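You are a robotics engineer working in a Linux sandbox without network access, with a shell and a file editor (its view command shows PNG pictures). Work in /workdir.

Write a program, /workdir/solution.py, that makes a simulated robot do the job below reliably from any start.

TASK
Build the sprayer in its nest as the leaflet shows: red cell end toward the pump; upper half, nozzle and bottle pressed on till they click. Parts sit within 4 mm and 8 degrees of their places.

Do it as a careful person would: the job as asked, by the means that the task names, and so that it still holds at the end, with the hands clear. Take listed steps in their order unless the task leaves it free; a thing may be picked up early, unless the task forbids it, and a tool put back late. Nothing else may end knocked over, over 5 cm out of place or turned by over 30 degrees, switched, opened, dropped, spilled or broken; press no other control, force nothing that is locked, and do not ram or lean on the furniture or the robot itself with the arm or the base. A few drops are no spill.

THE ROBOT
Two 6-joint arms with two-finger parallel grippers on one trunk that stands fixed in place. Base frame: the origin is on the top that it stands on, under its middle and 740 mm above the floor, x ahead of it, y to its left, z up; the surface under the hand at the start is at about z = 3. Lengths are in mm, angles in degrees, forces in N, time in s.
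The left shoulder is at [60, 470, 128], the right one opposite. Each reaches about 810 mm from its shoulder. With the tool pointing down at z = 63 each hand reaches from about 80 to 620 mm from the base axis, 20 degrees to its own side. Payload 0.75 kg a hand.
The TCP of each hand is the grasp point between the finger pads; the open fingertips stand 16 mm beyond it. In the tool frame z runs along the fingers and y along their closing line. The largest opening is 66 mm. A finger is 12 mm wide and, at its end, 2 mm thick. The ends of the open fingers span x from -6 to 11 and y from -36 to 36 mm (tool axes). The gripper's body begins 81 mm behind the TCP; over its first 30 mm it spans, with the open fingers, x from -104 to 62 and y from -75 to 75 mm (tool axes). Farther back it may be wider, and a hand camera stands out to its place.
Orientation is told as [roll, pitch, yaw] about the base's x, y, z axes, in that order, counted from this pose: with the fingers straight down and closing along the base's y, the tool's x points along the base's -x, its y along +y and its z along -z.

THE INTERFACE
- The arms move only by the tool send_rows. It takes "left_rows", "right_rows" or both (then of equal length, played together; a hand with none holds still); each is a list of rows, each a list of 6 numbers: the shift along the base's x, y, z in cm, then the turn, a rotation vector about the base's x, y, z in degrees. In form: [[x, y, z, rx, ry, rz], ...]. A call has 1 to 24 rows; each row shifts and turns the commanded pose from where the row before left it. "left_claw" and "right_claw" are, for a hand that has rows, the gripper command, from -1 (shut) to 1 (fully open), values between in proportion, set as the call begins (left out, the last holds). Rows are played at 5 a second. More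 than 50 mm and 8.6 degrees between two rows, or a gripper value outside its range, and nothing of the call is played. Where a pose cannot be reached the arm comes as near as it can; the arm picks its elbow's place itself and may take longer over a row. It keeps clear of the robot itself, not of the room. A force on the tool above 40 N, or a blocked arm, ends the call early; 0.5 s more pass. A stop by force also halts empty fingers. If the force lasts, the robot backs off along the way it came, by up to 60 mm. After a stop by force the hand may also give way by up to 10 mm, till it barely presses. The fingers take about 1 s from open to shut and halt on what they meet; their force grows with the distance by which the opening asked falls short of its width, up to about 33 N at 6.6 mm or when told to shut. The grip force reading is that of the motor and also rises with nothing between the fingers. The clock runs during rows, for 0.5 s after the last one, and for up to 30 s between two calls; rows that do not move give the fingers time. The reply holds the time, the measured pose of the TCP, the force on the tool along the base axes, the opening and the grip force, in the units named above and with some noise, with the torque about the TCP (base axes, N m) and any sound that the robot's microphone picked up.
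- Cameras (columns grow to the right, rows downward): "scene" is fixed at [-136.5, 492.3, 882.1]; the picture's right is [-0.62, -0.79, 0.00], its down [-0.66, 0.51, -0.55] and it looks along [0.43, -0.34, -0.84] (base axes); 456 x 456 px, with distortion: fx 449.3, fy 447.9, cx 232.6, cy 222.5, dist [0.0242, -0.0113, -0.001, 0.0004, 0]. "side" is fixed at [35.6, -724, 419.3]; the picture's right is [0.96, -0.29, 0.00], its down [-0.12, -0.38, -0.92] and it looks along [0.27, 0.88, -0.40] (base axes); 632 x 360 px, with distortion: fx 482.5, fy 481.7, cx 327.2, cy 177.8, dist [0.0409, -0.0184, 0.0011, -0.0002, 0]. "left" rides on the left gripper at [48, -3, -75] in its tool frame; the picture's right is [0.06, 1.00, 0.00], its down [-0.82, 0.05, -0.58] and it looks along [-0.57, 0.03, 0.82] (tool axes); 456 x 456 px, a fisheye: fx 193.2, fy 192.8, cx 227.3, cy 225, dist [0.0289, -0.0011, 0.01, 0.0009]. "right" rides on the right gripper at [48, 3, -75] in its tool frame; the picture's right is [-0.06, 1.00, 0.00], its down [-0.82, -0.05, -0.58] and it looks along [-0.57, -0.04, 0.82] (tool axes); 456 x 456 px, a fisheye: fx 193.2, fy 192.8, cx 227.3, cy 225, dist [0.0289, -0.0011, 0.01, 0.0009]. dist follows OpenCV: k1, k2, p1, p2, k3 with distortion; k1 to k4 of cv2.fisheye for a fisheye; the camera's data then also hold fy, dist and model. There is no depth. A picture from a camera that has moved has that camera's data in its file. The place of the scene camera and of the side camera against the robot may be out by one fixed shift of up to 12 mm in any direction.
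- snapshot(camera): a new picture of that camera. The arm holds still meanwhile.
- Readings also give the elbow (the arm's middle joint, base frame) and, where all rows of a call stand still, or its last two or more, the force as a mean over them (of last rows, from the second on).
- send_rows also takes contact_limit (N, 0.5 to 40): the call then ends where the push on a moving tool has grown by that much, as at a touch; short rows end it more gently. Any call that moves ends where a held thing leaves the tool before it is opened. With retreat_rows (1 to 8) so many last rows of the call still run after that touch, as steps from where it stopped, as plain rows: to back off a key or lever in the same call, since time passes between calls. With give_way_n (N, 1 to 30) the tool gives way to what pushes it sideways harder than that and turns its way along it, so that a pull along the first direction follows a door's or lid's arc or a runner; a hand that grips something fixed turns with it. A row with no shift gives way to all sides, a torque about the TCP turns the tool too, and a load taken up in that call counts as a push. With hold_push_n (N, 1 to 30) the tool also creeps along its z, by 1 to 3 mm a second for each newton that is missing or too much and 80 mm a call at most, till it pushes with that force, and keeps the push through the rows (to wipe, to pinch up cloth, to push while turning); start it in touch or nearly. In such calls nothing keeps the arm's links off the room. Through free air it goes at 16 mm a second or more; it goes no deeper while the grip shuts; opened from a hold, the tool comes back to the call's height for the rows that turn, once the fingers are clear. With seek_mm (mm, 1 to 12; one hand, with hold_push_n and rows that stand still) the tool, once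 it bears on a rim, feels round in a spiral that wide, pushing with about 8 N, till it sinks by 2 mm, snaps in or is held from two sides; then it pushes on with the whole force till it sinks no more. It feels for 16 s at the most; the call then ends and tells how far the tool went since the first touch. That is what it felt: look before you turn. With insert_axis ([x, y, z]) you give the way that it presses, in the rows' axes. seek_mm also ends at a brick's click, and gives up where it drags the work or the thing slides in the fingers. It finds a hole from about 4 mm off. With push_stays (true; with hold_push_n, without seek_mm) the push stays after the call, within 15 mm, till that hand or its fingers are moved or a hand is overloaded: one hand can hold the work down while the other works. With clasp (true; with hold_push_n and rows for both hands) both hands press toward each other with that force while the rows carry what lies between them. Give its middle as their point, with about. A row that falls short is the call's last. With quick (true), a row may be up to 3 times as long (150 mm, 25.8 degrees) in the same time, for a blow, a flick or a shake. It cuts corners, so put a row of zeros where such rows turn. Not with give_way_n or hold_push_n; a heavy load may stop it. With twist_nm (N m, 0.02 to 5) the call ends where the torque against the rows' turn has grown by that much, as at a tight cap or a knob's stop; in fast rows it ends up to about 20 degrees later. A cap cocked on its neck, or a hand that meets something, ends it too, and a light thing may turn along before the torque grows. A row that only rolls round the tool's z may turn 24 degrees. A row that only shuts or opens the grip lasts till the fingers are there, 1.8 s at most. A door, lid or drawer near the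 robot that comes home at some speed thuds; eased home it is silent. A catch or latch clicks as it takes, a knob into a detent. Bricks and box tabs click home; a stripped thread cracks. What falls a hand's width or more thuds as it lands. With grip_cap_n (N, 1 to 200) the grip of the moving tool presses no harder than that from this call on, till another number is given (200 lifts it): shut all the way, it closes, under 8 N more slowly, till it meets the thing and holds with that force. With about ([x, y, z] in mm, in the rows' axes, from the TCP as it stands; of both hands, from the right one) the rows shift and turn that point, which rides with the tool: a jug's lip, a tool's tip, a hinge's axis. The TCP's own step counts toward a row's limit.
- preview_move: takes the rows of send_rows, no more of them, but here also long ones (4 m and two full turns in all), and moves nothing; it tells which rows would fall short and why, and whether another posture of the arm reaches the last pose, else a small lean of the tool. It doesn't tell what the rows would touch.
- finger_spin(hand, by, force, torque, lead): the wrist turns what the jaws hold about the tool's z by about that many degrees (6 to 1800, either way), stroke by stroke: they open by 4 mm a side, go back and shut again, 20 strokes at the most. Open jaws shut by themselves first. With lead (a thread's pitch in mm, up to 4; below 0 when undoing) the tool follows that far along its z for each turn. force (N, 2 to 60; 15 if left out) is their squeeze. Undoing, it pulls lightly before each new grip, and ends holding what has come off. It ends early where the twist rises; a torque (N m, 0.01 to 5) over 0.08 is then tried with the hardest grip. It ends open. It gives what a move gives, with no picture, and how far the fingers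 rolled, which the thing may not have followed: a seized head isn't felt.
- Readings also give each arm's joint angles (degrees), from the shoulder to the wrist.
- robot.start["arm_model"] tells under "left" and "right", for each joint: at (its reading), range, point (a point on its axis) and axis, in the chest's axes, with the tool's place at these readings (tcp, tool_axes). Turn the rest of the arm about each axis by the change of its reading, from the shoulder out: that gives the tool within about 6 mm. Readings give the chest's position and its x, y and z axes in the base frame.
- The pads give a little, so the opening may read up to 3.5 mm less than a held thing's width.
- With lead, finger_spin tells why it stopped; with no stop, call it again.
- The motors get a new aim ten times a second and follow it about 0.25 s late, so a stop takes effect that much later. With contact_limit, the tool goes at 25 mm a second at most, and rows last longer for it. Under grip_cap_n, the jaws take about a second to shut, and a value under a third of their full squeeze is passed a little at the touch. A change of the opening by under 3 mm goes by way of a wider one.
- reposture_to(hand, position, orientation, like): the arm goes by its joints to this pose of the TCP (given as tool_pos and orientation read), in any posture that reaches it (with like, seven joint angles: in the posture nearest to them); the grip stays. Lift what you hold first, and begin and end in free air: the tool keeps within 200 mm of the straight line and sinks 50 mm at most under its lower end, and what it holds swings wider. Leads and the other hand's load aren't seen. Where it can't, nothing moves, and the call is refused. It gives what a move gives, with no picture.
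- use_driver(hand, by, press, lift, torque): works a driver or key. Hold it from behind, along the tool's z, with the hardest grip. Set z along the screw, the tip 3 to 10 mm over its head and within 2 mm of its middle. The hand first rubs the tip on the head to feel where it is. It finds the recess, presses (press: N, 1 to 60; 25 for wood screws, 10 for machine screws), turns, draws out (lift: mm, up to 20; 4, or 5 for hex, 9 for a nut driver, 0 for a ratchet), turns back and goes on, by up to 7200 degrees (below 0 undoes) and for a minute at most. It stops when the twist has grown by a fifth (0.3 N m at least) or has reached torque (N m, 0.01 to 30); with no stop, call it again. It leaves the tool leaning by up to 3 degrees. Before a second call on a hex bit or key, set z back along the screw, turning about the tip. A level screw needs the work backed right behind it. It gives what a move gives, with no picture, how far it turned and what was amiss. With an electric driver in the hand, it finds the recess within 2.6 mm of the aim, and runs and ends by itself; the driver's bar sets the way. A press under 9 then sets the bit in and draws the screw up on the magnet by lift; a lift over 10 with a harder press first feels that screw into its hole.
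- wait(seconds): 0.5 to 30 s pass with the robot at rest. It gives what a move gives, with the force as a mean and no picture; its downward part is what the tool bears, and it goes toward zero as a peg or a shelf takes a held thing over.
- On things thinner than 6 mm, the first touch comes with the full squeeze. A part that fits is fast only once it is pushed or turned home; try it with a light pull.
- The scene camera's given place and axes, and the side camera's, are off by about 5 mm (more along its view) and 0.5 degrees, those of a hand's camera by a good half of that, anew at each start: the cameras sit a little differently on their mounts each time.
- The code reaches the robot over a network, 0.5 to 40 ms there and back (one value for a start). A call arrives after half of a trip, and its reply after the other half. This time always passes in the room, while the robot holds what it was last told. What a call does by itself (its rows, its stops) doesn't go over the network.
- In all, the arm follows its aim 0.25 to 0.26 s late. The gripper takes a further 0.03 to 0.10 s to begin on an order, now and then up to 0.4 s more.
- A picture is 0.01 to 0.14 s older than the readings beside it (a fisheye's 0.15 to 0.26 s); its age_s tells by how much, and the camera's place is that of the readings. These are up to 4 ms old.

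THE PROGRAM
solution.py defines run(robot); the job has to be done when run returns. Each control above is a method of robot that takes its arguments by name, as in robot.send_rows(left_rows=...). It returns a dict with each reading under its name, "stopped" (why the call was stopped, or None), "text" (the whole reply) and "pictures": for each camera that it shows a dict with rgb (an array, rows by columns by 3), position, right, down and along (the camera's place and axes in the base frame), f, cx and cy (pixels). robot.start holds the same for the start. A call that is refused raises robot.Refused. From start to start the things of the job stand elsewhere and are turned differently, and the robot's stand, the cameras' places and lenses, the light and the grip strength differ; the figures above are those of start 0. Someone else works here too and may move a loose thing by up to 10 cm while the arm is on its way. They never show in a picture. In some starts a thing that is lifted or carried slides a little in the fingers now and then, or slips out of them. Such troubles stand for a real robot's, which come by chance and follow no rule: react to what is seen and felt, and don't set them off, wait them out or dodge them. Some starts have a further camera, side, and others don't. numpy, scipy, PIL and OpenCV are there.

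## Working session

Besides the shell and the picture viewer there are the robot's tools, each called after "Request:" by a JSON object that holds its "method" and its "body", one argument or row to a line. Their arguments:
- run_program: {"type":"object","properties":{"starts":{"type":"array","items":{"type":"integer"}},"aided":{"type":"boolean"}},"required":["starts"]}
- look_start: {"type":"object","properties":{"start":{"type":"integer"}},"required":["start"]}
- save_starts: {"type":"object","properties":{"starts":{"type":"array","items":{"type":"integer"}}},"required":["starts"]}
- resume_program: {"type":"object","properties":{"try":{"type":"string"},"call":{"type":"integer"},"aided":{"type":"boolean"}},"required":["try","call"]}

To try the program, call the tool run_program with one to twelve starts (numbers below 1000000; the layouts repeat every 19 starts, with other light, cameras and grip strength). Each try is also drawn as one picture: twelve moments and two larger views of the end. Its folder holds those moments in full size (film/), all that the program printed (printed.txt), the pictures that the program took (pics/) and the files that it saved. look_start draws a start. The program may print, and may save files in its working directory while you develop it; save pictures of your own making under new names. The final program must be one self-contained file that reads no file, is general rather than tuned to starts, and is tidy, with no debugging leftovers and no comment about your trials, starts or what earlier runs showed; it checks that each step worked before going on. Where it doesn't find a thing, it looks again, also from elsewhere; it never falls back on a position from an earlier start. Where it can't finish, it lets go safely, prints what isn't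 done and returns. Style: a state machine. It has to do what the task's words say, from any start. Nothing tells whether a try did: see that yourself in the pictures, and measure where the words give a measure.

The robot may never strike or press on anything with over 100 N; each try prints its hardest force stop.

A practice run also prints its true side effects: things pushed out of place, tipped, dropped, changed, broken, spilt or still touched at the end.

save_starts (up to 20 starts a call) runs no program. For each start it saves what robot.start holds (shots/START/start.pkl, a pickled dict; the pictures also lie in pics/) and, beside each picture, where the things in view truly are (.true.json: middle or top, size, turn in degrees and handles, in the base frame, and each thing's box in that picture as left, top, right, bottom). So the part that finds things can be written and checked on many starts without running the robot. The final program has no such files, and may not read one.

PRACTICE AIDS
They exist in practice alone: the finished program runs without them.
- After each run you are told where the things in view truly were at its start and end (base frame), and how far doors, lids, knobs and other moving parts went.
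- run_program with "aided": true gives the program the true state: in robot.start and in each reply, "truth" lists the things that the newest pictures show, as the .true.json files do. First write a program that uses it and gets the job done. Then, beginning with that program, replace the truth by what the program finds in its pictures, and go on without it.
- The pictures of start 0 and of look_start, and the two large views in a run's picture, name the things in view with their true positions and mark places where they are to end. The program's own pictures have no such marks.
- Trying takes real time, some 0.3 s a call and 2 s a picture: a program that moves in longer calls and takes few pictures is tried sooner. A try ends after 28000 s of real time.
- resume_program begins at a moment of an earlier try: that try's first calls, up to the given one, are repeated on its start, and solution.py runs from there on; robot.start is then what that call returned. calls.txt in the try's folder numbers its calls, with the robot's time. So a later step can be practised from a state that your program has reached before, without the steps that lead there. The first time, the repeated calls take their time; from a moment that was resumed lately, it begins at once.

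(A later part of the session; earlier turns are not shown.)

```bash
cd /workdir; cat src/d_*.py src/e_*.py
```

```text
# ---------------------------------------------------------------- the arms

class Trouble(Exception):
    """A step did not go as it should."""


class Arm:
    """One arm: its kinematics, the errors of its readings, and moves that allow for its joints' friction."""

    JOINTS = [0, 1, 3, 4, 5, 6]
    FRICTION = np.array([0.15, 0.8, 0.33, 0.17, 0.17, 0.15])
    DRIFT = np.array([1.2, 1.2, 1.2, 0.4, 0.4, 0.4])

    def __init__(self, robot, side, world):
        self.robot, self.side, self.world = robot, side, world
        start, model = robot.start, robot.start['arm_model'][side]
        chest = np.array(start['chest position']).round()
        self.zero = np.array(model['at'])[self.JOINTS]
        self.range = np.array(model['range'])[self.JOINTS]
        self.pivots = np.array(model['point'])[self.JOINTS] + chest
        self.axes = unit(np.array(model['axis'])[self.JOINTS])
        u, _, v = np.linalg.svd(np.array(model['tool_axes']).T)
        self.rest = frame(np.array(model['tcp']) + chest)
        self.rest[:3, :3] = u @ v
        self.q, self.aim, self.sag = self.zero.copy(), self.zero.copy(), np.zeros(6)
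        self.error = np.zeros(12)
        self.slot = world.enlist(np.r_[np.full(6, 1.6), self.DRIFT])
        world.arms.append(self)
        self.fingers = world.add(side + ' fingers', None)
        world.suppose(self.fingers, np.eye(4), (3, 3, 4, 0.2, 0.2, 0.2), self)
        self.opening, self.held, self.grip = None, None, None
        self.take(start)
        self.told_mount = inv(self.chain(self.q)[0]) @ View(start['pictures'][side]).told
        self.mount = self.told_mount

    def chain(self, q):
        """The tool's pose at these joint angles, and its change per degree of each joint."""
        link, pivots, axes = np.eye(4), [], []
        for pivot, axis, angle in zip(self.pivots, self.axes, q - self.zero):
            pivots.append(carry(link, pivot))
            axes.append(link[:3, :3] @ axis)
            joint = frame(turn=axis * angle)
            joint[:3, 3] = pivot - joint[:3, :3] @ pivot
            link = link @ joint
        tool = link @ self.rest
        return tool, np.c_[np.cross(axes, tool[:3, 3] - pivots) * RAD, axes].T

    def solve(self, tool, q):
        """Joint angles near q that give this pose by the readings, or None."""
        weight = np.array([1, 1, 1, 3, 3, 3.0])
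        for _ in range(30):
            now, slope = self.chain(q)
            miss, slope = gap(tool, now) * weight, slope * weight[:, None]
            if norm(miss) < 0.005:
                return q
            step = np.linalg.solve(slope.T @ slope + 0.002 * np.eye(6), slope.T @ miss)
            q = q + step * min(1, 25 / np.abs(step).max())
        return None

    def posture(self, tool, margin=0.0):
        """Joint angles, well inside the arm's reach, that truly put the tool at this pose, or None."""
        tool = moved(tool, -self.error[6:])
        out, now = tool[:3, 3] - 200 * tool[:3, 2] - self.pivots[1], self.rest[:3, 3] - self.pivots[1]
        q = self.zero.copy()
        q[0] += (math.atan2(out[1], out[0]) - math.atan2(now[1], now[0])) / RAD * self.axes[0, 2]
        now, slope = self.chain(q)
        q[5] += gap(tool, now)[3:] @ slope[3:, 5]
        q = self.solve(tool, q)
        if q is None:
            return None
        q = (q - self.error[:6] + 180) % 360 - 180
        low = np.maximum(self.range[:, 0] + 3, [-180, -180, 19, -100, 15, -180]) + margin * np.array([1, 1, 3.5, 1, 1, 1])
        high = np.minimum(self.range[:, 1] - 3, [180, 180, 180, 100, 180, 180]) - margin
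        return q if (q > low).all() and (q < high).all() else None

    def pose(self, q=None):
        """Where the tool truly is, now or at other readings."""
        return moved(self.chain((self.q if q is None else q) + self.error[:6])[0], self.error[6:])

    def error_map(self):
        return np.c_[self.chain(self.q + self.error[:6])[1], np.eye(6)]

    def state(self):
        return self.error

    def restore(self, state, change):
        self.error = state + change

    def arrive(self, tool):
        """Take a new reading of the pose; what was known of the local error fades with the way gone."""
        way = gap(tool, self.chain(self.q)[0])
        q = self.solve(tool, self.q)
        self.q = self.q if q is None else q
        keep = math.exp(-(norm(way[:3]) + 2 * norm(way[3:])) / 200)
        local, cov = self.slot[6:], self.world.cov
        self.error = self.error * np.repeat([1, keep], 6)
        cov[local] *= keep
        cov[:, local] *= keep
        cov[local, local] += self.DRIFT ** 2 * (1 - keep ** 2)

    def take(self, reply):
        tool = frame(reply[self.side + '_tool_pos'])
        tool[:3, :3] = Rotation.from_euler('xyz', reply[self.side + '_orientation'], degrees=True).as_matrix()
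        self.arrive(tool @ DOWN)
        self.force = np.array(reply.get(self.side + '_mean force', reply[self.side + '_wrist_force']))
        self.world.listen(reply)
        opening = reply[self.side + '_opening']
        if self.opening is None or abs(opening - self.opening) > 0.3:
            self.opening, self.fingers.shape = opening, finger_shape(opening)

    def snap(self):
        reply = self.robot.snapshot(camera=self.side)
        self.world.listen(reply)
        view = View(reply['pictures'][self.side])
        self.arrive(view.told @ inv(self.told_mount))
        local = self.slot[6:]
        self.world.cov[local, local] += (self.DRIFT * 0.25) ** 2
        view.pose = self.pose() @ self.mount
        return view

    def sync(self):
        """Make the commanded pose a known one: where the tool is now."""
        tool = self.chain(self.q)[0]
        turn = Rotation.from_matrix((tool @ DOWN)[:3, :3]).as_euler('xyz', degrees=True)
        self.aim = self.q.copy()
        self.take(self.robot.reposture_to(hand=self.side, position=tool[:3, 3].tolist(), orientation=turn.tolist(),
                                          like=np.insert(self.q, 2, 0).tolist()))

    def play(self, aims, still=0, opening=None):
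        """Command these joint angles one after the other, then stand still for some rows."""
        aims = [self.aim] + [q for a, b in zip([self.aim] + aims, aims) for q in self.ramp(a, b)]
        poses = [self.chain(q)[0] for q in aims]
        rows = [(gap(b, a) * [0.1, 0.1, 0.1, 1, 1, 1]).tolist() for a, b in zip(poses, poses[1:])] + [[0.0] * 6] * still
        claw = {} if opening is None else {self.side + '_claw': float(np.clip(opening / 33 - 1, -1, 1))}
        for first in range(0, len(rows), 24):
            reply = self.robot.send_rows(**{self.side + '_rows': rows[first:first + 24]}, **claw)
            self.take(reply)
            if reply['stopped'] or 'out of reach' in reply['text']:
                dbg('CUT', self.side, reply['stopped'], [l for l in reply['text'].split('\n') if 'reach' in l])  #DEV
                self.sync()
                raise Trouble('the %s arm was stopped: %s' % (self.side, reply['stopped'] or 'out of reach'))
        self.aim = aims[-1]

    def line(self, start, goal, stride=35.0):
        """Joint angles on the way from one posture to another, with the tool on a straight line."""
        first = self.chain(start)[0]
        way = self.chain(goal)[0][:3, 3] - first[:3, 3]
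        count = math.ceil(max(norm(way) / stride, np.abs(goal - start).max() / (stride / 5), 1))
        path = []
        for share in np.arange(1, count + 1) / count:
            q = start + (goal - start) * share
            tool = self.chain(q)[0]
            tool[:3, 3] = first[:3, 3] + way * share
            straight = self.solve(tool, q)
            path.append(q if straight is None else straight)
        return path

    def follow(self, path, still=0, learn=0.6, opening=None):
        """Lead the joints along a path, each one ahead by its friction; learn their sag from what is left."""
        aims, slack = [], self.aim - self.q - self.sag
        for before, q in zip([self.q] + path, path):
            slack = np.where(np.abs(q - before) > 0.02, self.FRICTION * np.sign(q - before), slack)
            aims.append(q + self.sag + slack)
        self.play(aims, still, opening)
        self.sag = self.sag + learn * np.clip(path[-1] - self.q, -2, 2)

    def lean(self, step):
        """Shift the command by a step and leave the rest to the arm's softness: for work in contact."""
        q = self.solve(moved(self.chain(self.aim)[0], step), self.aim)
        self.play([self.aim if q is None else q], 3)

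    def ramp(self, start, end):
        """Joint aims from one to another, in steps that fit in a row."""
        way = gap(self.chain(end)[0], self.chain(start)[0])
        count = math.ceil(max(norm(way[:3]) / 46, norm(way[3:]) / 8, 1))
        return [start + (end - start) * share for share in np.arange(1, count + 1) / count]

    def trim(self, tool, weight):
        """One small move toward a pose, made with those joints alone that are worth breaking loose."""
        slope = self.error_map()[:, :6] * weight[:, None]
        miss = gap(tool, self.pose()) * weight
        best = None
        for choice in range(1, 64):
            loose = (choice >> np.arange(6)) & 1 > 0
            step = np.zeros(6)
            step[loose] = np.linalg.lstsq(slope[:, loose], miss, rcond=None)[0]
            cost = np.sum((miss - slope @ step) ** 2) + np.sum((0.1 * slope[:, loose]) ** 2)
            if best is None or cost < best[0]:
                best = cost, loose, step
        _, loose, step = best
        goal = self.q + step
        self.play([np.where(loose, goal + self.sag + self.FRICTION * np.sign(step), self.aim)], 1)
        self.sag = self.sag + 0.35 * np.clip(goal - self.q, -0.8, 0.8) * loose

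    def settle(self, tool, within, weight=(1, 1, 0.3, 0.4, 0.4, 0.4), tries=10):
        """Trim in free air until the tool is this near to a pose."""
        weight = np.array(weight)
        for i in range(tries):
            if norm(gap(tool, self.pose()) * weight) < within * (1 + i / tries):
                break
            self.trim(tool, weight)
        dbg('   settle', i, gap(tool, self.pose()).round(1))  #DEV

    def go(self, tool, stride=35.0, still=0, **options):
        goal = self.posture(tool)
        if goal is None:
            raise Trouble('a pose is out of the %s arm\'s reach' % self.side)
        self.follow(self.line(self.q, goal, stride), still, **options)

    def sweep(self, height):
        """The step that lifts the tool by this much along the arc about the shoulder."""
        arc = self.error_map()[:, 1]
        return arc / arc[2] * height

    def touch_down(self, depth, force, until=lambda: False):
        """Lower the tool by the shoulder alone, so that no other joint strays, till it bears with this force."""
        start, idle = self.pose()[2, 3], self.force[2]
        aim = self.aim.copy()
        aim[1] = max(aim[1], self.q[1] + self.sag[1] + 0.35)
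        while start - self.pose()[2, 3] < depth and not until():
            before, aim = self.pose()[2, 3], aim + [0, 0.27, 0, 0, 0, 0]
            self.play([aim], 2)
            lag = (aim - self.q - self.sag)[1] - self.FRICTION[1]
            if before - self.pose()[2, 3] < 0.4 and (self.force[2] - max(idle, 1) > force and lag > 0.1 or lag > 0.15 * force):
                break
        dbg('   touch', round(start - self.pose()[2, 3], 1), 'F', round(idle, 1), self.force[2], 'lag', (aim - self.q - self.sag)[1].round(1))  #DEV

    def ease(self):
        """Stop pressing."""
        self.play([self.q + self.sag + np.clip(self.aim - self.q - self.sag, -0.6 * self.FRICTION, 0.6 * self.FRICTION)], 1)


# ---------------------------------------------------------------- the parts, their grips and their places

class Grip:
    """Where the pads meet a part, in its own frame. With yaw 0 they close along its y; the hand may lean about that."""

    LEANS = (0, 10, -10, 20, -20, 30, -30, 38, -38, 45, -45)

    def __init__(self, point, width, yaw=0.0, bite=4.0, room=9.0, cost=0.0, leans=LEANS, flips=(0, 180)):
        self.point, self.width, self.yaw, self.bite, self.room = point, width, yaw, bite, room
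        self.cost, self.leans, self.flips = cost, leans, flips

    def tools(self):
        """Each pose of the tool that makes this grip, with how awkward it is."""
        for flip in self.flips:
            for lean in self.leans:
                yield (frame(self.point, (0, 0, self.yaw)) @ spin(y=lean) @ spin(z=flip) @ DOWN
                       @ frame((-3, 0, self.bite - 15.4)), self.cost + abs(lean) / 10)


def handle_grips(height):
    grips = [Grip((x, 9.5 - 0.05 * x, height), 15, -3, room=10, cost=0.5 + abs(x + 84) / 30) for x in (-84, -108)]
    grips += [Grip((x, 70.6 - 0.056 * x, height), 35, -3.2, room=9, cost=abs(x + 66) / 30) for x in (-66, -88, -110)]
    return grips + [Grip((-142.3, 40, height), 14.5, 90, room=10, cost=3.5)]


def crest(view, pose, blocked, tint, stations, radius):
    """A tint along some lines on the side of a round body that faces the camera."""
    eye = carry(inv(pose), view.pose[:3, 3])
    angles = math.atan2(eye[2], eye[1]) + np.arange(-42, 43, 14) * RAD
    points = [[[x, radius * math.cos(angle), radius * math.sin(angle)] for x in stations] for angle in angles]
    return view.sample(tint, carry(pose, points), blocked)


def red_end(view, pose, blocked):
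    level = np.median(crest(view, pose, blocked, 'blue', (-19, -8, 3, 18, 21), 7), 0)
    return (level[:3].min() - level[3:].max()) / 0.5


def black_ring(view, pose, blocked):
    """A narrow dark ring on an even white head, behind an even motor."""
    x = np.arange(-24, 28, 0.5)
    level = np.log(crest(view, pose, blocked, 'white', x, 12.5) + 0.05)
    motor, head, ring, cap = [level[:, among] for among in (x < -4, (x > 5) & (x < 17), abs(x - 21) < 2.5, x > 23)]
    uneven = np.abs(motor[:, 8:] + motor[:, :-8] - 2 * motor[:, 4:-4]).max() + head.std(1).max()
    return np.median(np.minimum(head.mean(1), cap.max(1)) - ring.min(1)) / (0.16 + 3 * uneven)


def roughness(view, pose, blocked, height):
    lines = [[[x, y, height] for y in np.arange(-90, 45, 3.0)] for x in (-14, -7, 0, 7, 14)]
    steps = np.abs(np.diff(np.log(view.sample('white', carry(pose, lines), blocked) + 0.05)))
    steps = steps[np.isfinite(steps)]
    return np.percentile(steps, 60) if len(steps) > 60 else np.nan


def ribs(view, pose, blocked):
    return roughness(view, pose, blocked, -8) / 0.022


def smooth_back(view, pose, blocked):
    return 0.022 / (roughness(view, pose, blocked, 17) + 1e-3)


class Part:
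    """What is known of a part beforehand.

    seat: its pose in the lower half's frame; free: how far back from there it is clear of everything;
    drop: how far above it is let go; entry: the way it is pushed on; stock: its pose on the tray, in the nest's frame;
    ledge: a shift from its seat to beside its groove, and how much higher it stands there;
    rests: the ways it can lie on a level surface; axis: the axis that it is round about;
    mark: a test, passed above 1, that tells it and its direction from what has the same outline.
    """

    def __init__(self, name, shape, seat, grips, free, rests, drop=0.0, entry=None, stock=None, ledge=None, axis=None,
                 mark=None):
        self.name, self.shape, self.seat, self.grips, self.free, self.rests = name, shape, seat, grips, free, rests
        self.drop, self.entry, self.stock, self.ledge, self.axis, self.mark = drop, entry, stock, ledge, axis, mark


def lying(height, *turn):
    return frame((0, 0, height), turn or (0, 0, 0))


def rod_grips(width, bite, shift):
    return [Grip((x, 0, 0), width, bite=bite, room=room, cost=abs(x) / shift + (9 - room) / 5)
            for x in (0, shift, -shift) for room in (9, 4)]


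HOUSING_IN_NEST = frame((58.2, -0.2, 27.5))
PARTS = {part.name: part for part in [
    Part('lower half', LOWER, frame(), handle_grips(-6.5), 20, [lying(20.5, 0, -2.45, 0)], mark=ribs),
    Part('cell', CELL, frame((-98.8, 80.3, -5)), rod_grips(14.3, 3.5, 9), 12, [lying(7.2)], drop=7, axis=0, mark=red_end),
    Part('pump', PUMP, frame((0, 12, 0), (0, 0, -90)), rod_grips(24, 4, 12), 13, [lying(12)], drop=5, axis=0,
         mark=black_ring),
    Part('collar', COLLAR, frame((-26.7, -57.9, 0)), [Grip((0, 0, 7), 22.6, 90, room=6)], 10, [lying(13.2)], axis=0,
         stock=frame((-55, -241.7, 20)), ledge=((4.5, 0, 0), 2.6)),
    Part('muzzle plate', MUZZLE, frame((0, -95, 0)), [Grip((0, 0, 11), 4.9, bite=4.5, room=7)], 10, [lying(17)],
         stock=frame((109.8, -277.7, 23.3)), ledge=((0, 4.5, 0), 1.85)),
    Part('switch panel', PANEL, frame((0, 94.5, 0)),
         [Grip((0, 0, 11), 6, bite=4.5, room=7), Grip((0, 0, 6.5), 55.5, 90, bite=3.5, room=5, cost=1.5)], 10, [lying(17)],
         stock=frame((109.9, -204.3, 23.3)), ledge=((0, -6, 0), 2.25)),
    Part('upper half', UPPER, frame(), handle_grips(7), 12, [lying(0)], mark=smooth_back),
    Part('nozzle', NOZZLE, frame((0, -107.5, 0)), [Grip((0, -1, 0), 17.5, 90, bite=1.2, room=7, leans=(-17,), flips=(180,))],
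         13, [lying(8.5)], entry=np.array([0, 1, 0]), axis=1, stock=frame((48.9, -307.5, 15.3))),
    Part('bottle', BOTTLE, frame((-73, -57.9, 0)), [Grip((-5, 0, 0), 36, bite=6)], 23, [lying(18)],
         entry=np.array([1, 0, 0]), axis=0, stock=frame((-46.1, -302.8, 24.3))),
]}
PRESS_POINTS = [(-5, 10, 19.6), (0, -55, 19.6), (0, 70, 19.6), (-95, 76, 13.4)]
BODY = [(62, 0), (-104, 0)] + [(x, side * y) for x, y in ((62, 35), (25, 75), (0, 75), (-30, 75), (-104, 40)) for side in (-1, 1)]
HAND = np.vstack([[(x, y, z) for x, y in BODY for z in (-81, -111)], box(-40, 40, -40, 40, -220, -220)])
```

```bash
cd /workdir; cat src/f_*.py
```

```text
# ---------------------------------------------------------------- the workplace: looking, travelling, gripping

class Bench:
    """Both arms and what is known of the things on the table."""

    CRUISE, WALL = 95, 392
    OUTLOOKS = [(0, 10), (-140, -50), (-160, -190), (20, -190), (20, -400), (-140, -330), (110, -90), (-130, 130), (-70, 280),
                (80, 250), (220, 300), (200, 440), (-70, 430), (-200, 280), (60, -540), (-120, -500)]

    def __init__(self, robot):
        self.robot, self.world = robot, World()
        self.arms = [Arm(robot, side, self.world) for side in ('left', 'right')]
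        self.nest = self.world.add('nest', NEST_AND_TRAY)
        self.things = {name: self.world.add(name, part.shape) for name, part in PARTS.items()}
        for name, thing in self.things.items():
            thing.part, thing.bite, thing.tried = PARTS[name], 0.0, []
            if thing.part.axis is not None:
                thing.freedom[3 + thing.part.axis] = 0
        self.lower, self.upper = self.things['lower half'], self.things['upper half']
        self.things['cell'].bed, self.lower.least = self.lower, 0.12
        self.seated = []

    # ---- seeing

    def calibrate(self, arm, view):
        """Find where the camera sits against the fingers."""
        if self.world.fit(view, arm, [arm.fingers])[arm.fingers][0] < 0.7:
            self.world.suppose(arm.fingers, np.eye(4), (3, 3, 4, 0.2, 0.2, 0.2), arm)
            return False
        arm.mount = inv(arm.fingers.own) @ arm.mount
        self.world.suppose(arm.fingers, np.eye(4), np.zeros(6), arm)
        view.pose = arm.pose() @ arm.mount
        return True

    def orient(self, arm, view):
        """Find the nest in a picture, and with it how far the arm's readings are out."""
        merit, pose = view.spot(self.nest.shape, frame(), self.blocker(view, [arm.fingers]), (-6, 7), 1)[0]
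        memo, hints, known = self.world.memo(), {self.nest: inv(view.pose) @ pose}, self.nest.known
        if not known:
            self.world.suppose(self.nest, frame(pose[:3, 3]), (40, 40, 0, 0, 0, 1))
        found, visible = self.world.fit(view, arm, [self.nest], hints)[self.nest]
        dbg('   orient', arm.side, round(merit, 2), round(found, 2), round(visible, 2), self.nest.own[:2, 3])  #DEV
        if found > 0.7 and visible > 0.15:
            return True
        self.world.recall(memo)
        self.nest.known = known
        return False

    def study(self, arm, view, *things):
        """Fit these things and the fixed ones to a picture; give those that it bears out."""
        anchors = [self.nest] + [self.lower] * (self.lower in self.seated)
        fitted = [thing for thing in dict.fromkeys(anchors + list(things)) if thing.known]
        memo = self.world.memo()
        scores = self.world.fit(view, arm, fitted)
        for thing in [thing for thing in fitted if thing in things and scores[thing][0] < 0.75]:
            narrow = self.world.memo()
            self.world.recall(memo)
            self.world.loosen(thing, (5, 5, 4, 6, 6, 7))
            wide = self.world.memo()
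            again = self.world.fit(view, arm, fitted)
            if again[thing][0] > max(scores[thing][0] + 0.12, 0.6):
                dbg('   widened', thing.name, scores[thing])  #DEV
                memo, scores = wide, again
            else:
                self.world.recall(narrow)
        dbg('   look', len(self.robot.log) - 1, arm.side[0], ' '.join('%s %.2f/%.2f' % (t.name, *scores[t]) for t in fitted if scores[t][1]))  #DEV
        self.robot.note(view)  #DEV
        seen = [thing for thing in fitted if scores[thing][0] > 0.45]
        if any(scores[thing][1] and thing not in seen for thing in fitted):
            self.world.recall(memo)
            self.world.fit(view, arm, seen)
        return [thing for thing in seen if thing not in things or not self.mark(view, thing) < 0.3]

    def mark(self, view, thing):
        """How clearly a part shows what tells it from others and end from end; nan where that is hidden."""
        if thing.part.mark is None or thing.holder or thing in self.seated:
            return np.nan
        return thing.part.mark(view, thing.pose, self.blocker(view, [arm.fingers for arm in self.arms]))

    def look(self, arm, *things):
        return self.study(arm, arm.snap(), *things)

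    def blocker(self, view, things):
        """A test for which points in space are hidden by these things or by the leaflet, or lie off the table."""
        def blocked(points):
            x, y, _ = carry(inv(self.nest.own), points).T
            hidden = ((x > 175) & (y < 160) & (y > -410) | (x > self.WALL + 25)) & self.nest.known
            for thing in things:
                back = inv(thing.pose)
                hidden |= (thing.shape.pierced(carry(back, view.pose[:3, 3]), carry(back, points), 1.5) < 1).any(1)
            return hidden
        return blocked

    def others(self, thing):
        return [other for other in self.things.values() if other.known and other is not thing and not other.holder]

    def relief(self, points, bodies):
        """The height of the highest of some (shape, pose) bodies, or of the table, under each point."""
        points = points * [1, 1, 0]
        eye, height = points.mean(0) + [0, 0, 1e4], np.zeros(len(points))
        for shape, pose in bodies:
            back = inv(pose)
            height = np.maximum(height, 1e4 * (1 - shape.pierced(carry(back, eye), carry(back, points)).min(1)))
        return height

    def recognise(self, arm, view, thing, anywhere=False):
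        """Try the likely poses of a part in a picture. If none holds, gives the best place for a closer look."""
        part, eye = thing.part, view.pose[:3, 3]
        blocked = self.blocker(view, [arm.fingers] + [other for other in self.others(thing) if not anywhere])
        guesses = [guess for rest in part.rests for guess in view.spot(part.shape, raised(rest, 3), blocked)]
        lead, last = None, thing.own
        for merit, pose in sorted(guesses, key=lambda guess: -guess[0])[:6]:
            if merit < 0.42:
                break
            lift = np.median(self.relief(carry(pose, part.shape.points), [(self.nest.shape, self.nest.own)])) - 3
            pose = moved(pose, (eye - pose[:3, 3]) * lift / (eye[2] - pose[2, 3]))
            doubt = (8, 8, 1.5, 1, 1, 4) if thing in (self.lower, self.upper) else (4, 4, 4, 5, 5, 6)
            for flip in (0, 180) if part.axis is not None else (0,):
                memo = self.world.memo()
                self.world.suppose(thing, moved(pose, (0, 0, 0, 0, 0, flip)), doubt)
                found, visible = self.world.fit(view, arm, [thing])[thing]
                mark = self.mark(view, thing) if part.mark else 2
                dbg('   guess', len(self.robot.log) - 1, thing.name, '%.2f' % merit, thing.own[:3, 3].round(), round(heading(thing.own)), '%.2f/%.2f mark %.1f' % (found, visible, mark))  #DEV
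                if found > 0.65 and visible > 0.6 and mark > 1 and norm(thing.own[:3, 3] - eye) < 1.35 * eye[2]:
                    return None
                if lead is None and found > 0.6 and not mark < 0.4:
                    lead = carry(thing.own, part.shape.points.mean(0))
                self.world.recall(memo)
        thing.known, thing.own = False, last
        return lead

    def search(self, thing):
        """Look for a part where it was last seen, then all over the table, then once more from other angles."""
        last = carry(thing.own, thing.shape.points.mean(0))
        places = sorted((carry(self.nest.own, (x, y, 0)) for x, y in self.OUTLOOKS), key=lambda place: norm(place - last))
        for distance, turn in ((220, 0), (190, 50)):
            queue, followed = [last] + places, []
            while queue:
                place = queue.pop(0)
                close = thing not in (self.lower, self.upper) and any(place is lead for lead in followed)
                arm, view = self.peer(place, 150 if close else distance, turn)
                if arm is None:
                    continue
                self.study(arm, view)
                for other in [other for other in self.things.values() if not other.known and other is not thing]:
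                    if other not in self.seated:
                        self.recognise(arm, view, other)
                lead = self.recognise(arm, view, thing, anywhere=turn > 0 or place is last)
                if thing.known:
                    return True
                if lead is not None and len(followed) < 6 and all(norm(lead - old) > 30 for old in followed):
                    followed.append(lead)
                    queue.insert(0, lead)
        return False

    # ---- travelling

    def intrusion(self, points):
        """How deep points lie in the room of the leaflet behind the nest, of the wall, or of the robot's stand."""
        x, y, z = carry(inv(self.nest.own), points).T
        depth = np.min([x - 160 - 0.5 * z, 160 - y, y + 410, 290 - z], 0)
        depth = np.maximum(depth, 3 * (points[:, 0] - self.nest.own[0, 3] - self.WALL)) * self.nest.known
        depth = np.maximum(depth, 5 * (np.where(z < 75, 65, 40) - norm(points[:, :2])))
        for arm in self.arms:
            depth = np.maximum(depth, np.minimum(95 - norm(points[:, :2] - arm.pivots[0, :2]), 190 - z))
        return max(depth.max(), 0)

    def cramped(self, tool, load=None):
        """How far the hand, and what it carries, would reach into room that is better left alone."""
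        hand = carry(tool, HAND)
        points = hand if load is None else np.vstack([hand, carry(tool @ load.own, load.shape.points[::7])])
        return max(self.intrusion(points), 3 * (48 - hand[:, 2].min()))

    def above(self, arm, tool, height):
        """The posture over a pose at a height, drawn in toward the shoulder as far as the reach demands."""
        tool = raised(tool, max(height - tool[2, 3], 0))
        inward = np.r_[unit(arm.pivots[0, :2] - tool[:2, 3]), 0]
        for draw in range(0, 120, 8):
            q = arm.posture(moved(tool, inward * draw))
            if q is not None:
                return q
        return arm.posture(tool) if height <= tool[2, 3] else None

    def hover(self, arm, tool, stride, **options):
        """Go straight to a pose in free air, or as near to it as the reach allows."""
        goal = self.above(arm, tool, 0)
        arm.follow(arm.line(arm.q, arm.q if goal is None else goal, stride), **options)

    def travel(self, arm, tool, opening=None, alone=True):
        """Go to a pose, or as nearly over it as the reach allows, by way of a safe height."""
        goal = self.above(arm, tool, 0)
        if goal is None:
            raise Trouble('a pose is out of the %s arm\'s reach' % arm.side)
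        way, stops = gap(tool, arm.pose()), [arm.q, goal]
        if norm(way[:2]) > 25 or np.abs(goal - arm.q).max() > 15:
            if alone:
                self.make_way(arm)
            ends = [self.above(arm, end, self.CRUISE) for end in (arm.pose(), tool)]
            first, last = [stop if end is None else end for stop, end in zip(stops, ends)]
            stops = [arm.q, first, *self.detour(arm, first, last), last, goal]
        path = [q for a, b in zip(stops, stops[1:]) if b is goal or np.abs(a - b).max() > 0.3 for q in arm.line(a, b)]
        arm.follow(path, still=2, opening=opening)

    def detour(self, arm, first, last):
        """Postures to pass through, if the straight way is cramped."""
        def worst(*stops):
            return max(self.cramped(arm.chain(q)[0], arm.held) for a, b in zip(stops, stops[1:]) for q in arm.line(a, b, 60))

        def shifted(q, step):
            tool = moved(arm.chain(q)[0], step)
            return arm.solve(tool, q) if arm.posture(tool) is not None else None
        best, enough = (worst(first, last), []), max(worst(first, first), worst(last, last)) + 3
        middle = arm.line(first, last)
        for step in ((0, 0, 90), (-70, 0, 40), (0, 70, 70), (-70, 70, 50), (70, 0, 70), (0, -70, 70), (-130, 0, 50)):
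            for stops in ([middle[len(middle) // 2]], [first, last], [first], [last]):
                if best[0] <= enough:
                    return best[1]
                stops = [shifted(q, np.array(step)) for q in stops]
                if all(q is not None for q in stops):
                    best = min(best, (worst(first, *stops, last), stops), key=lambda option: option[0])
        if best[0] > enough: dbg('   CRAMPED WAY', best[0], enough)  #DEV
        return best[1]

    def send_home(self, arm):
        first = self.above(arm, arm.pose(), 130)
        first, last = arm.q if first is None else first, arm.posture(frame((250, 0.8 * arm.pivots[0, 1], 170)) @ DOWN)
        stops = [arm.q, first, *self.detour(arm, first, last), last]
        arm.follow([q for a, b in zip(stops, stops[1:]) for q in arm.line(a, b)])

    def mate(self, arm):
        return self.arms[arm is self.arms[0]]

    def make_way(self, arm):
        """Send the other arm to its own side."""
        other = self.mate(arm)
        if abs(other.pose()[1, 3]) < 0.6 * abs(other.pivots[0, 1]) or other.pose()[2, 3] < 130:
            self.send_home(other)

    def outlook(self, arm, point, distance, slant, lean, turn=0.0):
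        """The tool pose that has the camera look at a point from its shoulder's side, or None if it can't be taken."""
        out = point[:2] - arm.pivots[0, :2]
        bearing = frame((*point[:2], 10), (0, 0, math.atan2(out[1], out[0]) / RAD + turn))
        tool = bearing @ spin(y=-lean) @ DOWN
        tool[:3, 3] = carry(bearing @ spin(y=-slant), (0, 0, distance)) - tool[:3, :3] @ arm.mount[:3, 3]
        return tool if tool[2, 3] > 70 and self.cramped(tool) < 5 and arm.posture(tool, 3) is not None else None

    def peer(self, point, distance, turn=0.0):
        """The arm that can look at a point on the table from most nearly straight above, and its picture."""
        options = [(abs(slant) + norm(point[:2] - arm.pivots[0, :2]) / 30, arm, slant)
                   for arm in self.arms for slant in (0, 10, -10, 20, 30, 40, 50)]
        for _, arm, slant in sorted(options, key=lambda option: option[0]):
            tool = self.outlook(arm, point, distance, slant, max(slant - 8, 0), turn)
            if tool is not None:
                self.travel(arm, tool, opening=66)
                return arm, arm.snap()
        return None, None

    def survey(self, point, turn, *things):
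        """Look at some things round a point from well above; give those that the picture bears out."""
        arm, view = self.peer(point, 190, turn)
        return self.study(arm, view, *things) if arm else []

    def post_lookout(self, arm, housing):
        """Bring the other arm to where it sees the housing from beside this one, and give it; None if it can't."""
        other = self.mate(arm)
        point = carry(housing, (-30, 60 * np.sign(other.pivots[0, 1]), 0))
        for slant, distance in ((32, 210), (38, 230), (45, 250), (50, 300)):
            tool = self.outlook(other, point, distance, slant, slant)
            if tool is not None:
                mine, theirs = [carry(pose, np.vstack([HAND, box(0, 0, -40, 40, 16, 16)])) for pose in (arm.pose(), tool)]
                across = unit((mine.mean(0) - theirs.mean(0)) * [1, 1, 0])
                if (mine @ across).min() - (theirs @ across).max() > 20:
                    self.travel(other, tool, opening=66, alone=False)
                    return other
        return None

    # ---- gripping

    def stubbed(self, thing, pose, grip, hold):
        """How deep the open fingers would go into the table or into what lies beside a part."""
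        half = grip.width / 2
        fingers = [[x, side * y, z] for side in (-1, 1) for z, xs, thick in ((15.4, (-2, 3, 8), 2.6), (0, (-8, 1, 11), 9.3))
                   for x in xs for y in (half + 1.5, half + grip.room, half + grip.room + thick)]
        fingers = carry(pose @ hold, fingers)
        bodies = [(other.shape, other.pose) for other in self.others(thing) + [self.nest] if other not in self.seated]
        return max((self.relief(fingers, bodies) + 1 - fingers[:, 2]).max(), 0)

    def plan(self, thing, start, target):
        """The least awkward way to take a thing from a pose to another: its cost, and the arm, the grip and the
        tool's pose in the thing's frame. Ways like those that have failed cost more.
        """
        options = [(cost + (self.cramped(start @ hold) + self.cramped(target @ hold)) / 4, grip, hold)
                   for grip in thing.part.grips for hold, cost in grip.tools()]
        back = np.zeros(3) if thing.part.entry is None else -thing.part.entry * thing.part.free
        best, approaches = (12, None), (raised(start, 20), raised(target @ frame(back), thing.part.free))
        for cost, grip, hold in sorted(options, key=lambda option: option[0]):
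            if cost < best[0]:
                cost += min(self.stubbed(thing, start, grip, hold), 8)
            for arm in self.arms if cost < best[0] else ():
                postures = [arm.posture(pose @ hold, 3) for pose in (start, target)]
                if all(q is not None for q in postures) and all(arm.posture(pose @ hold, 1) is not None for pose in approaches):
                    total = cost + sum(max(50 - q[2], 0) / 20 + max(q[2] - 132, 0) / 5 + abs(q[5]) / 1000 for q in postures)
                    total += sum(2 for q in postures for old in thing.tried if np.abs(q - old).max() < 8)
                    best = min(best, (total, (arm, grip, hold)), key=lambda option: option[0])
        if best[1] and start is thing.own: dbg('   plan', thing.name, round(best[0], 1), best[1][0].side, best[1][1].point, best[1][1].room, 'lean', round(math.acos(min(1, -(start @ best[1][2])[2, 2])) / RAD))  #DEV
        return best

    def pinch(self, thing, arm, grip, hold):
        """Close the fingers on a thing, looking at it on the way down."""
        def over(back):
            return thing.pose @ hold @ frame((0, 0, thing.bite - back))

        def sight():
            if thing not in self.look(arm, thing):
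                thing.known, thing.tried = False, []
                raise Trouble('the %s is not where it was' % thing.name)
        top = thing.shape.points[:, 2].max() - grip.point[2] + grip.bite
        thing.tried.append(arm.posture(thing.pose @ hold))
        self.travel(arm, over(top + 30), opening=grip.width + 2 * grip.room)
        self.world.loosen(thing, (2, 2, 0.3, 0.3, 0.3, 2))
        sight()
        arm.go(over(top + 4), 15, still=2)
        sight()
        arm.settle(over(top + 4), 1.2)
        arm.go(over(0), 6, still=1, learn=0.3)
        arm.settle(over(0), 0.9, (0.7, 0.7, 1, 0.3, 0.3, 0.3), 5)
        arm.play([], 9, opening=0)
        own = inv(arm.pose()) @ thing.pose
        dbg('   gripped', thing.name, arm.opening, gap(own, inv(hold)).round(1))  #DEV
        if not grip.width - 4 < arm.opening < grip.width + 1.8:
            thing.bite = np.clip(thing.bite + (1 if arm.opening < grip.width else -1), -1.5, 1.5)
            arm.play([], 6, opening=grip.width + 2 * grip.room)
            raise Trouble('the fingers did not close on the %s' % thing.name)
        own[1, 3] -= carry(own, grip.point)[1]
        self.world.suppose(thing, own, (1.5, 1.5, 1.5, 2, 2, 2), arm)
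        arm.held, arm.grip = thing, grip
        thing.tried.pop()

    def watch(self, arm, lookout=None):
        """See how the held part lies in the fingers, with the hand's own camera or with the other one."""
        self.world.loosen(arm.held, (0.5, 0.5, 0.5, 1, 1, 0.7) if lookout else np.full(6, 0.5))
        if arm.opening < arm.grip.width - 4.2 or arm.held not in self.look(lookout or arm, arm.held):
            raise Trouble('the %s does not lie in the fingers as it should' % arm.held.name)

    def jostle(self, slide=1.0):
        """Allow for the housing having slid in the nest at a touch."""
        self.world.loosen(self.lower, (slide, slide, 0.1, 0.1, 0.1, 0.5))

    def let_go(self, arm, room=4.0):
        """Stop pressing, open the fingers a little and draw the hand back."""
        if arm.held and not arm.held.part.drop:
            arm.ease()
        if arm.held:
            self.world.suppose(arm.held, arm.held.pose, (1.5, 1.5, 2, 2, 2, 2))
        arm.held = None
        arm.play([], 7, opening=arm.opening + 1 + 2 * room)
        self.hover(arm, arm.pose() @ frame((0, 0, -12)), 5, learn=0)
        self.hover(arm, arm.pose() @ frame((0, 0, -25)), 15, still=4, opening=66)
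```

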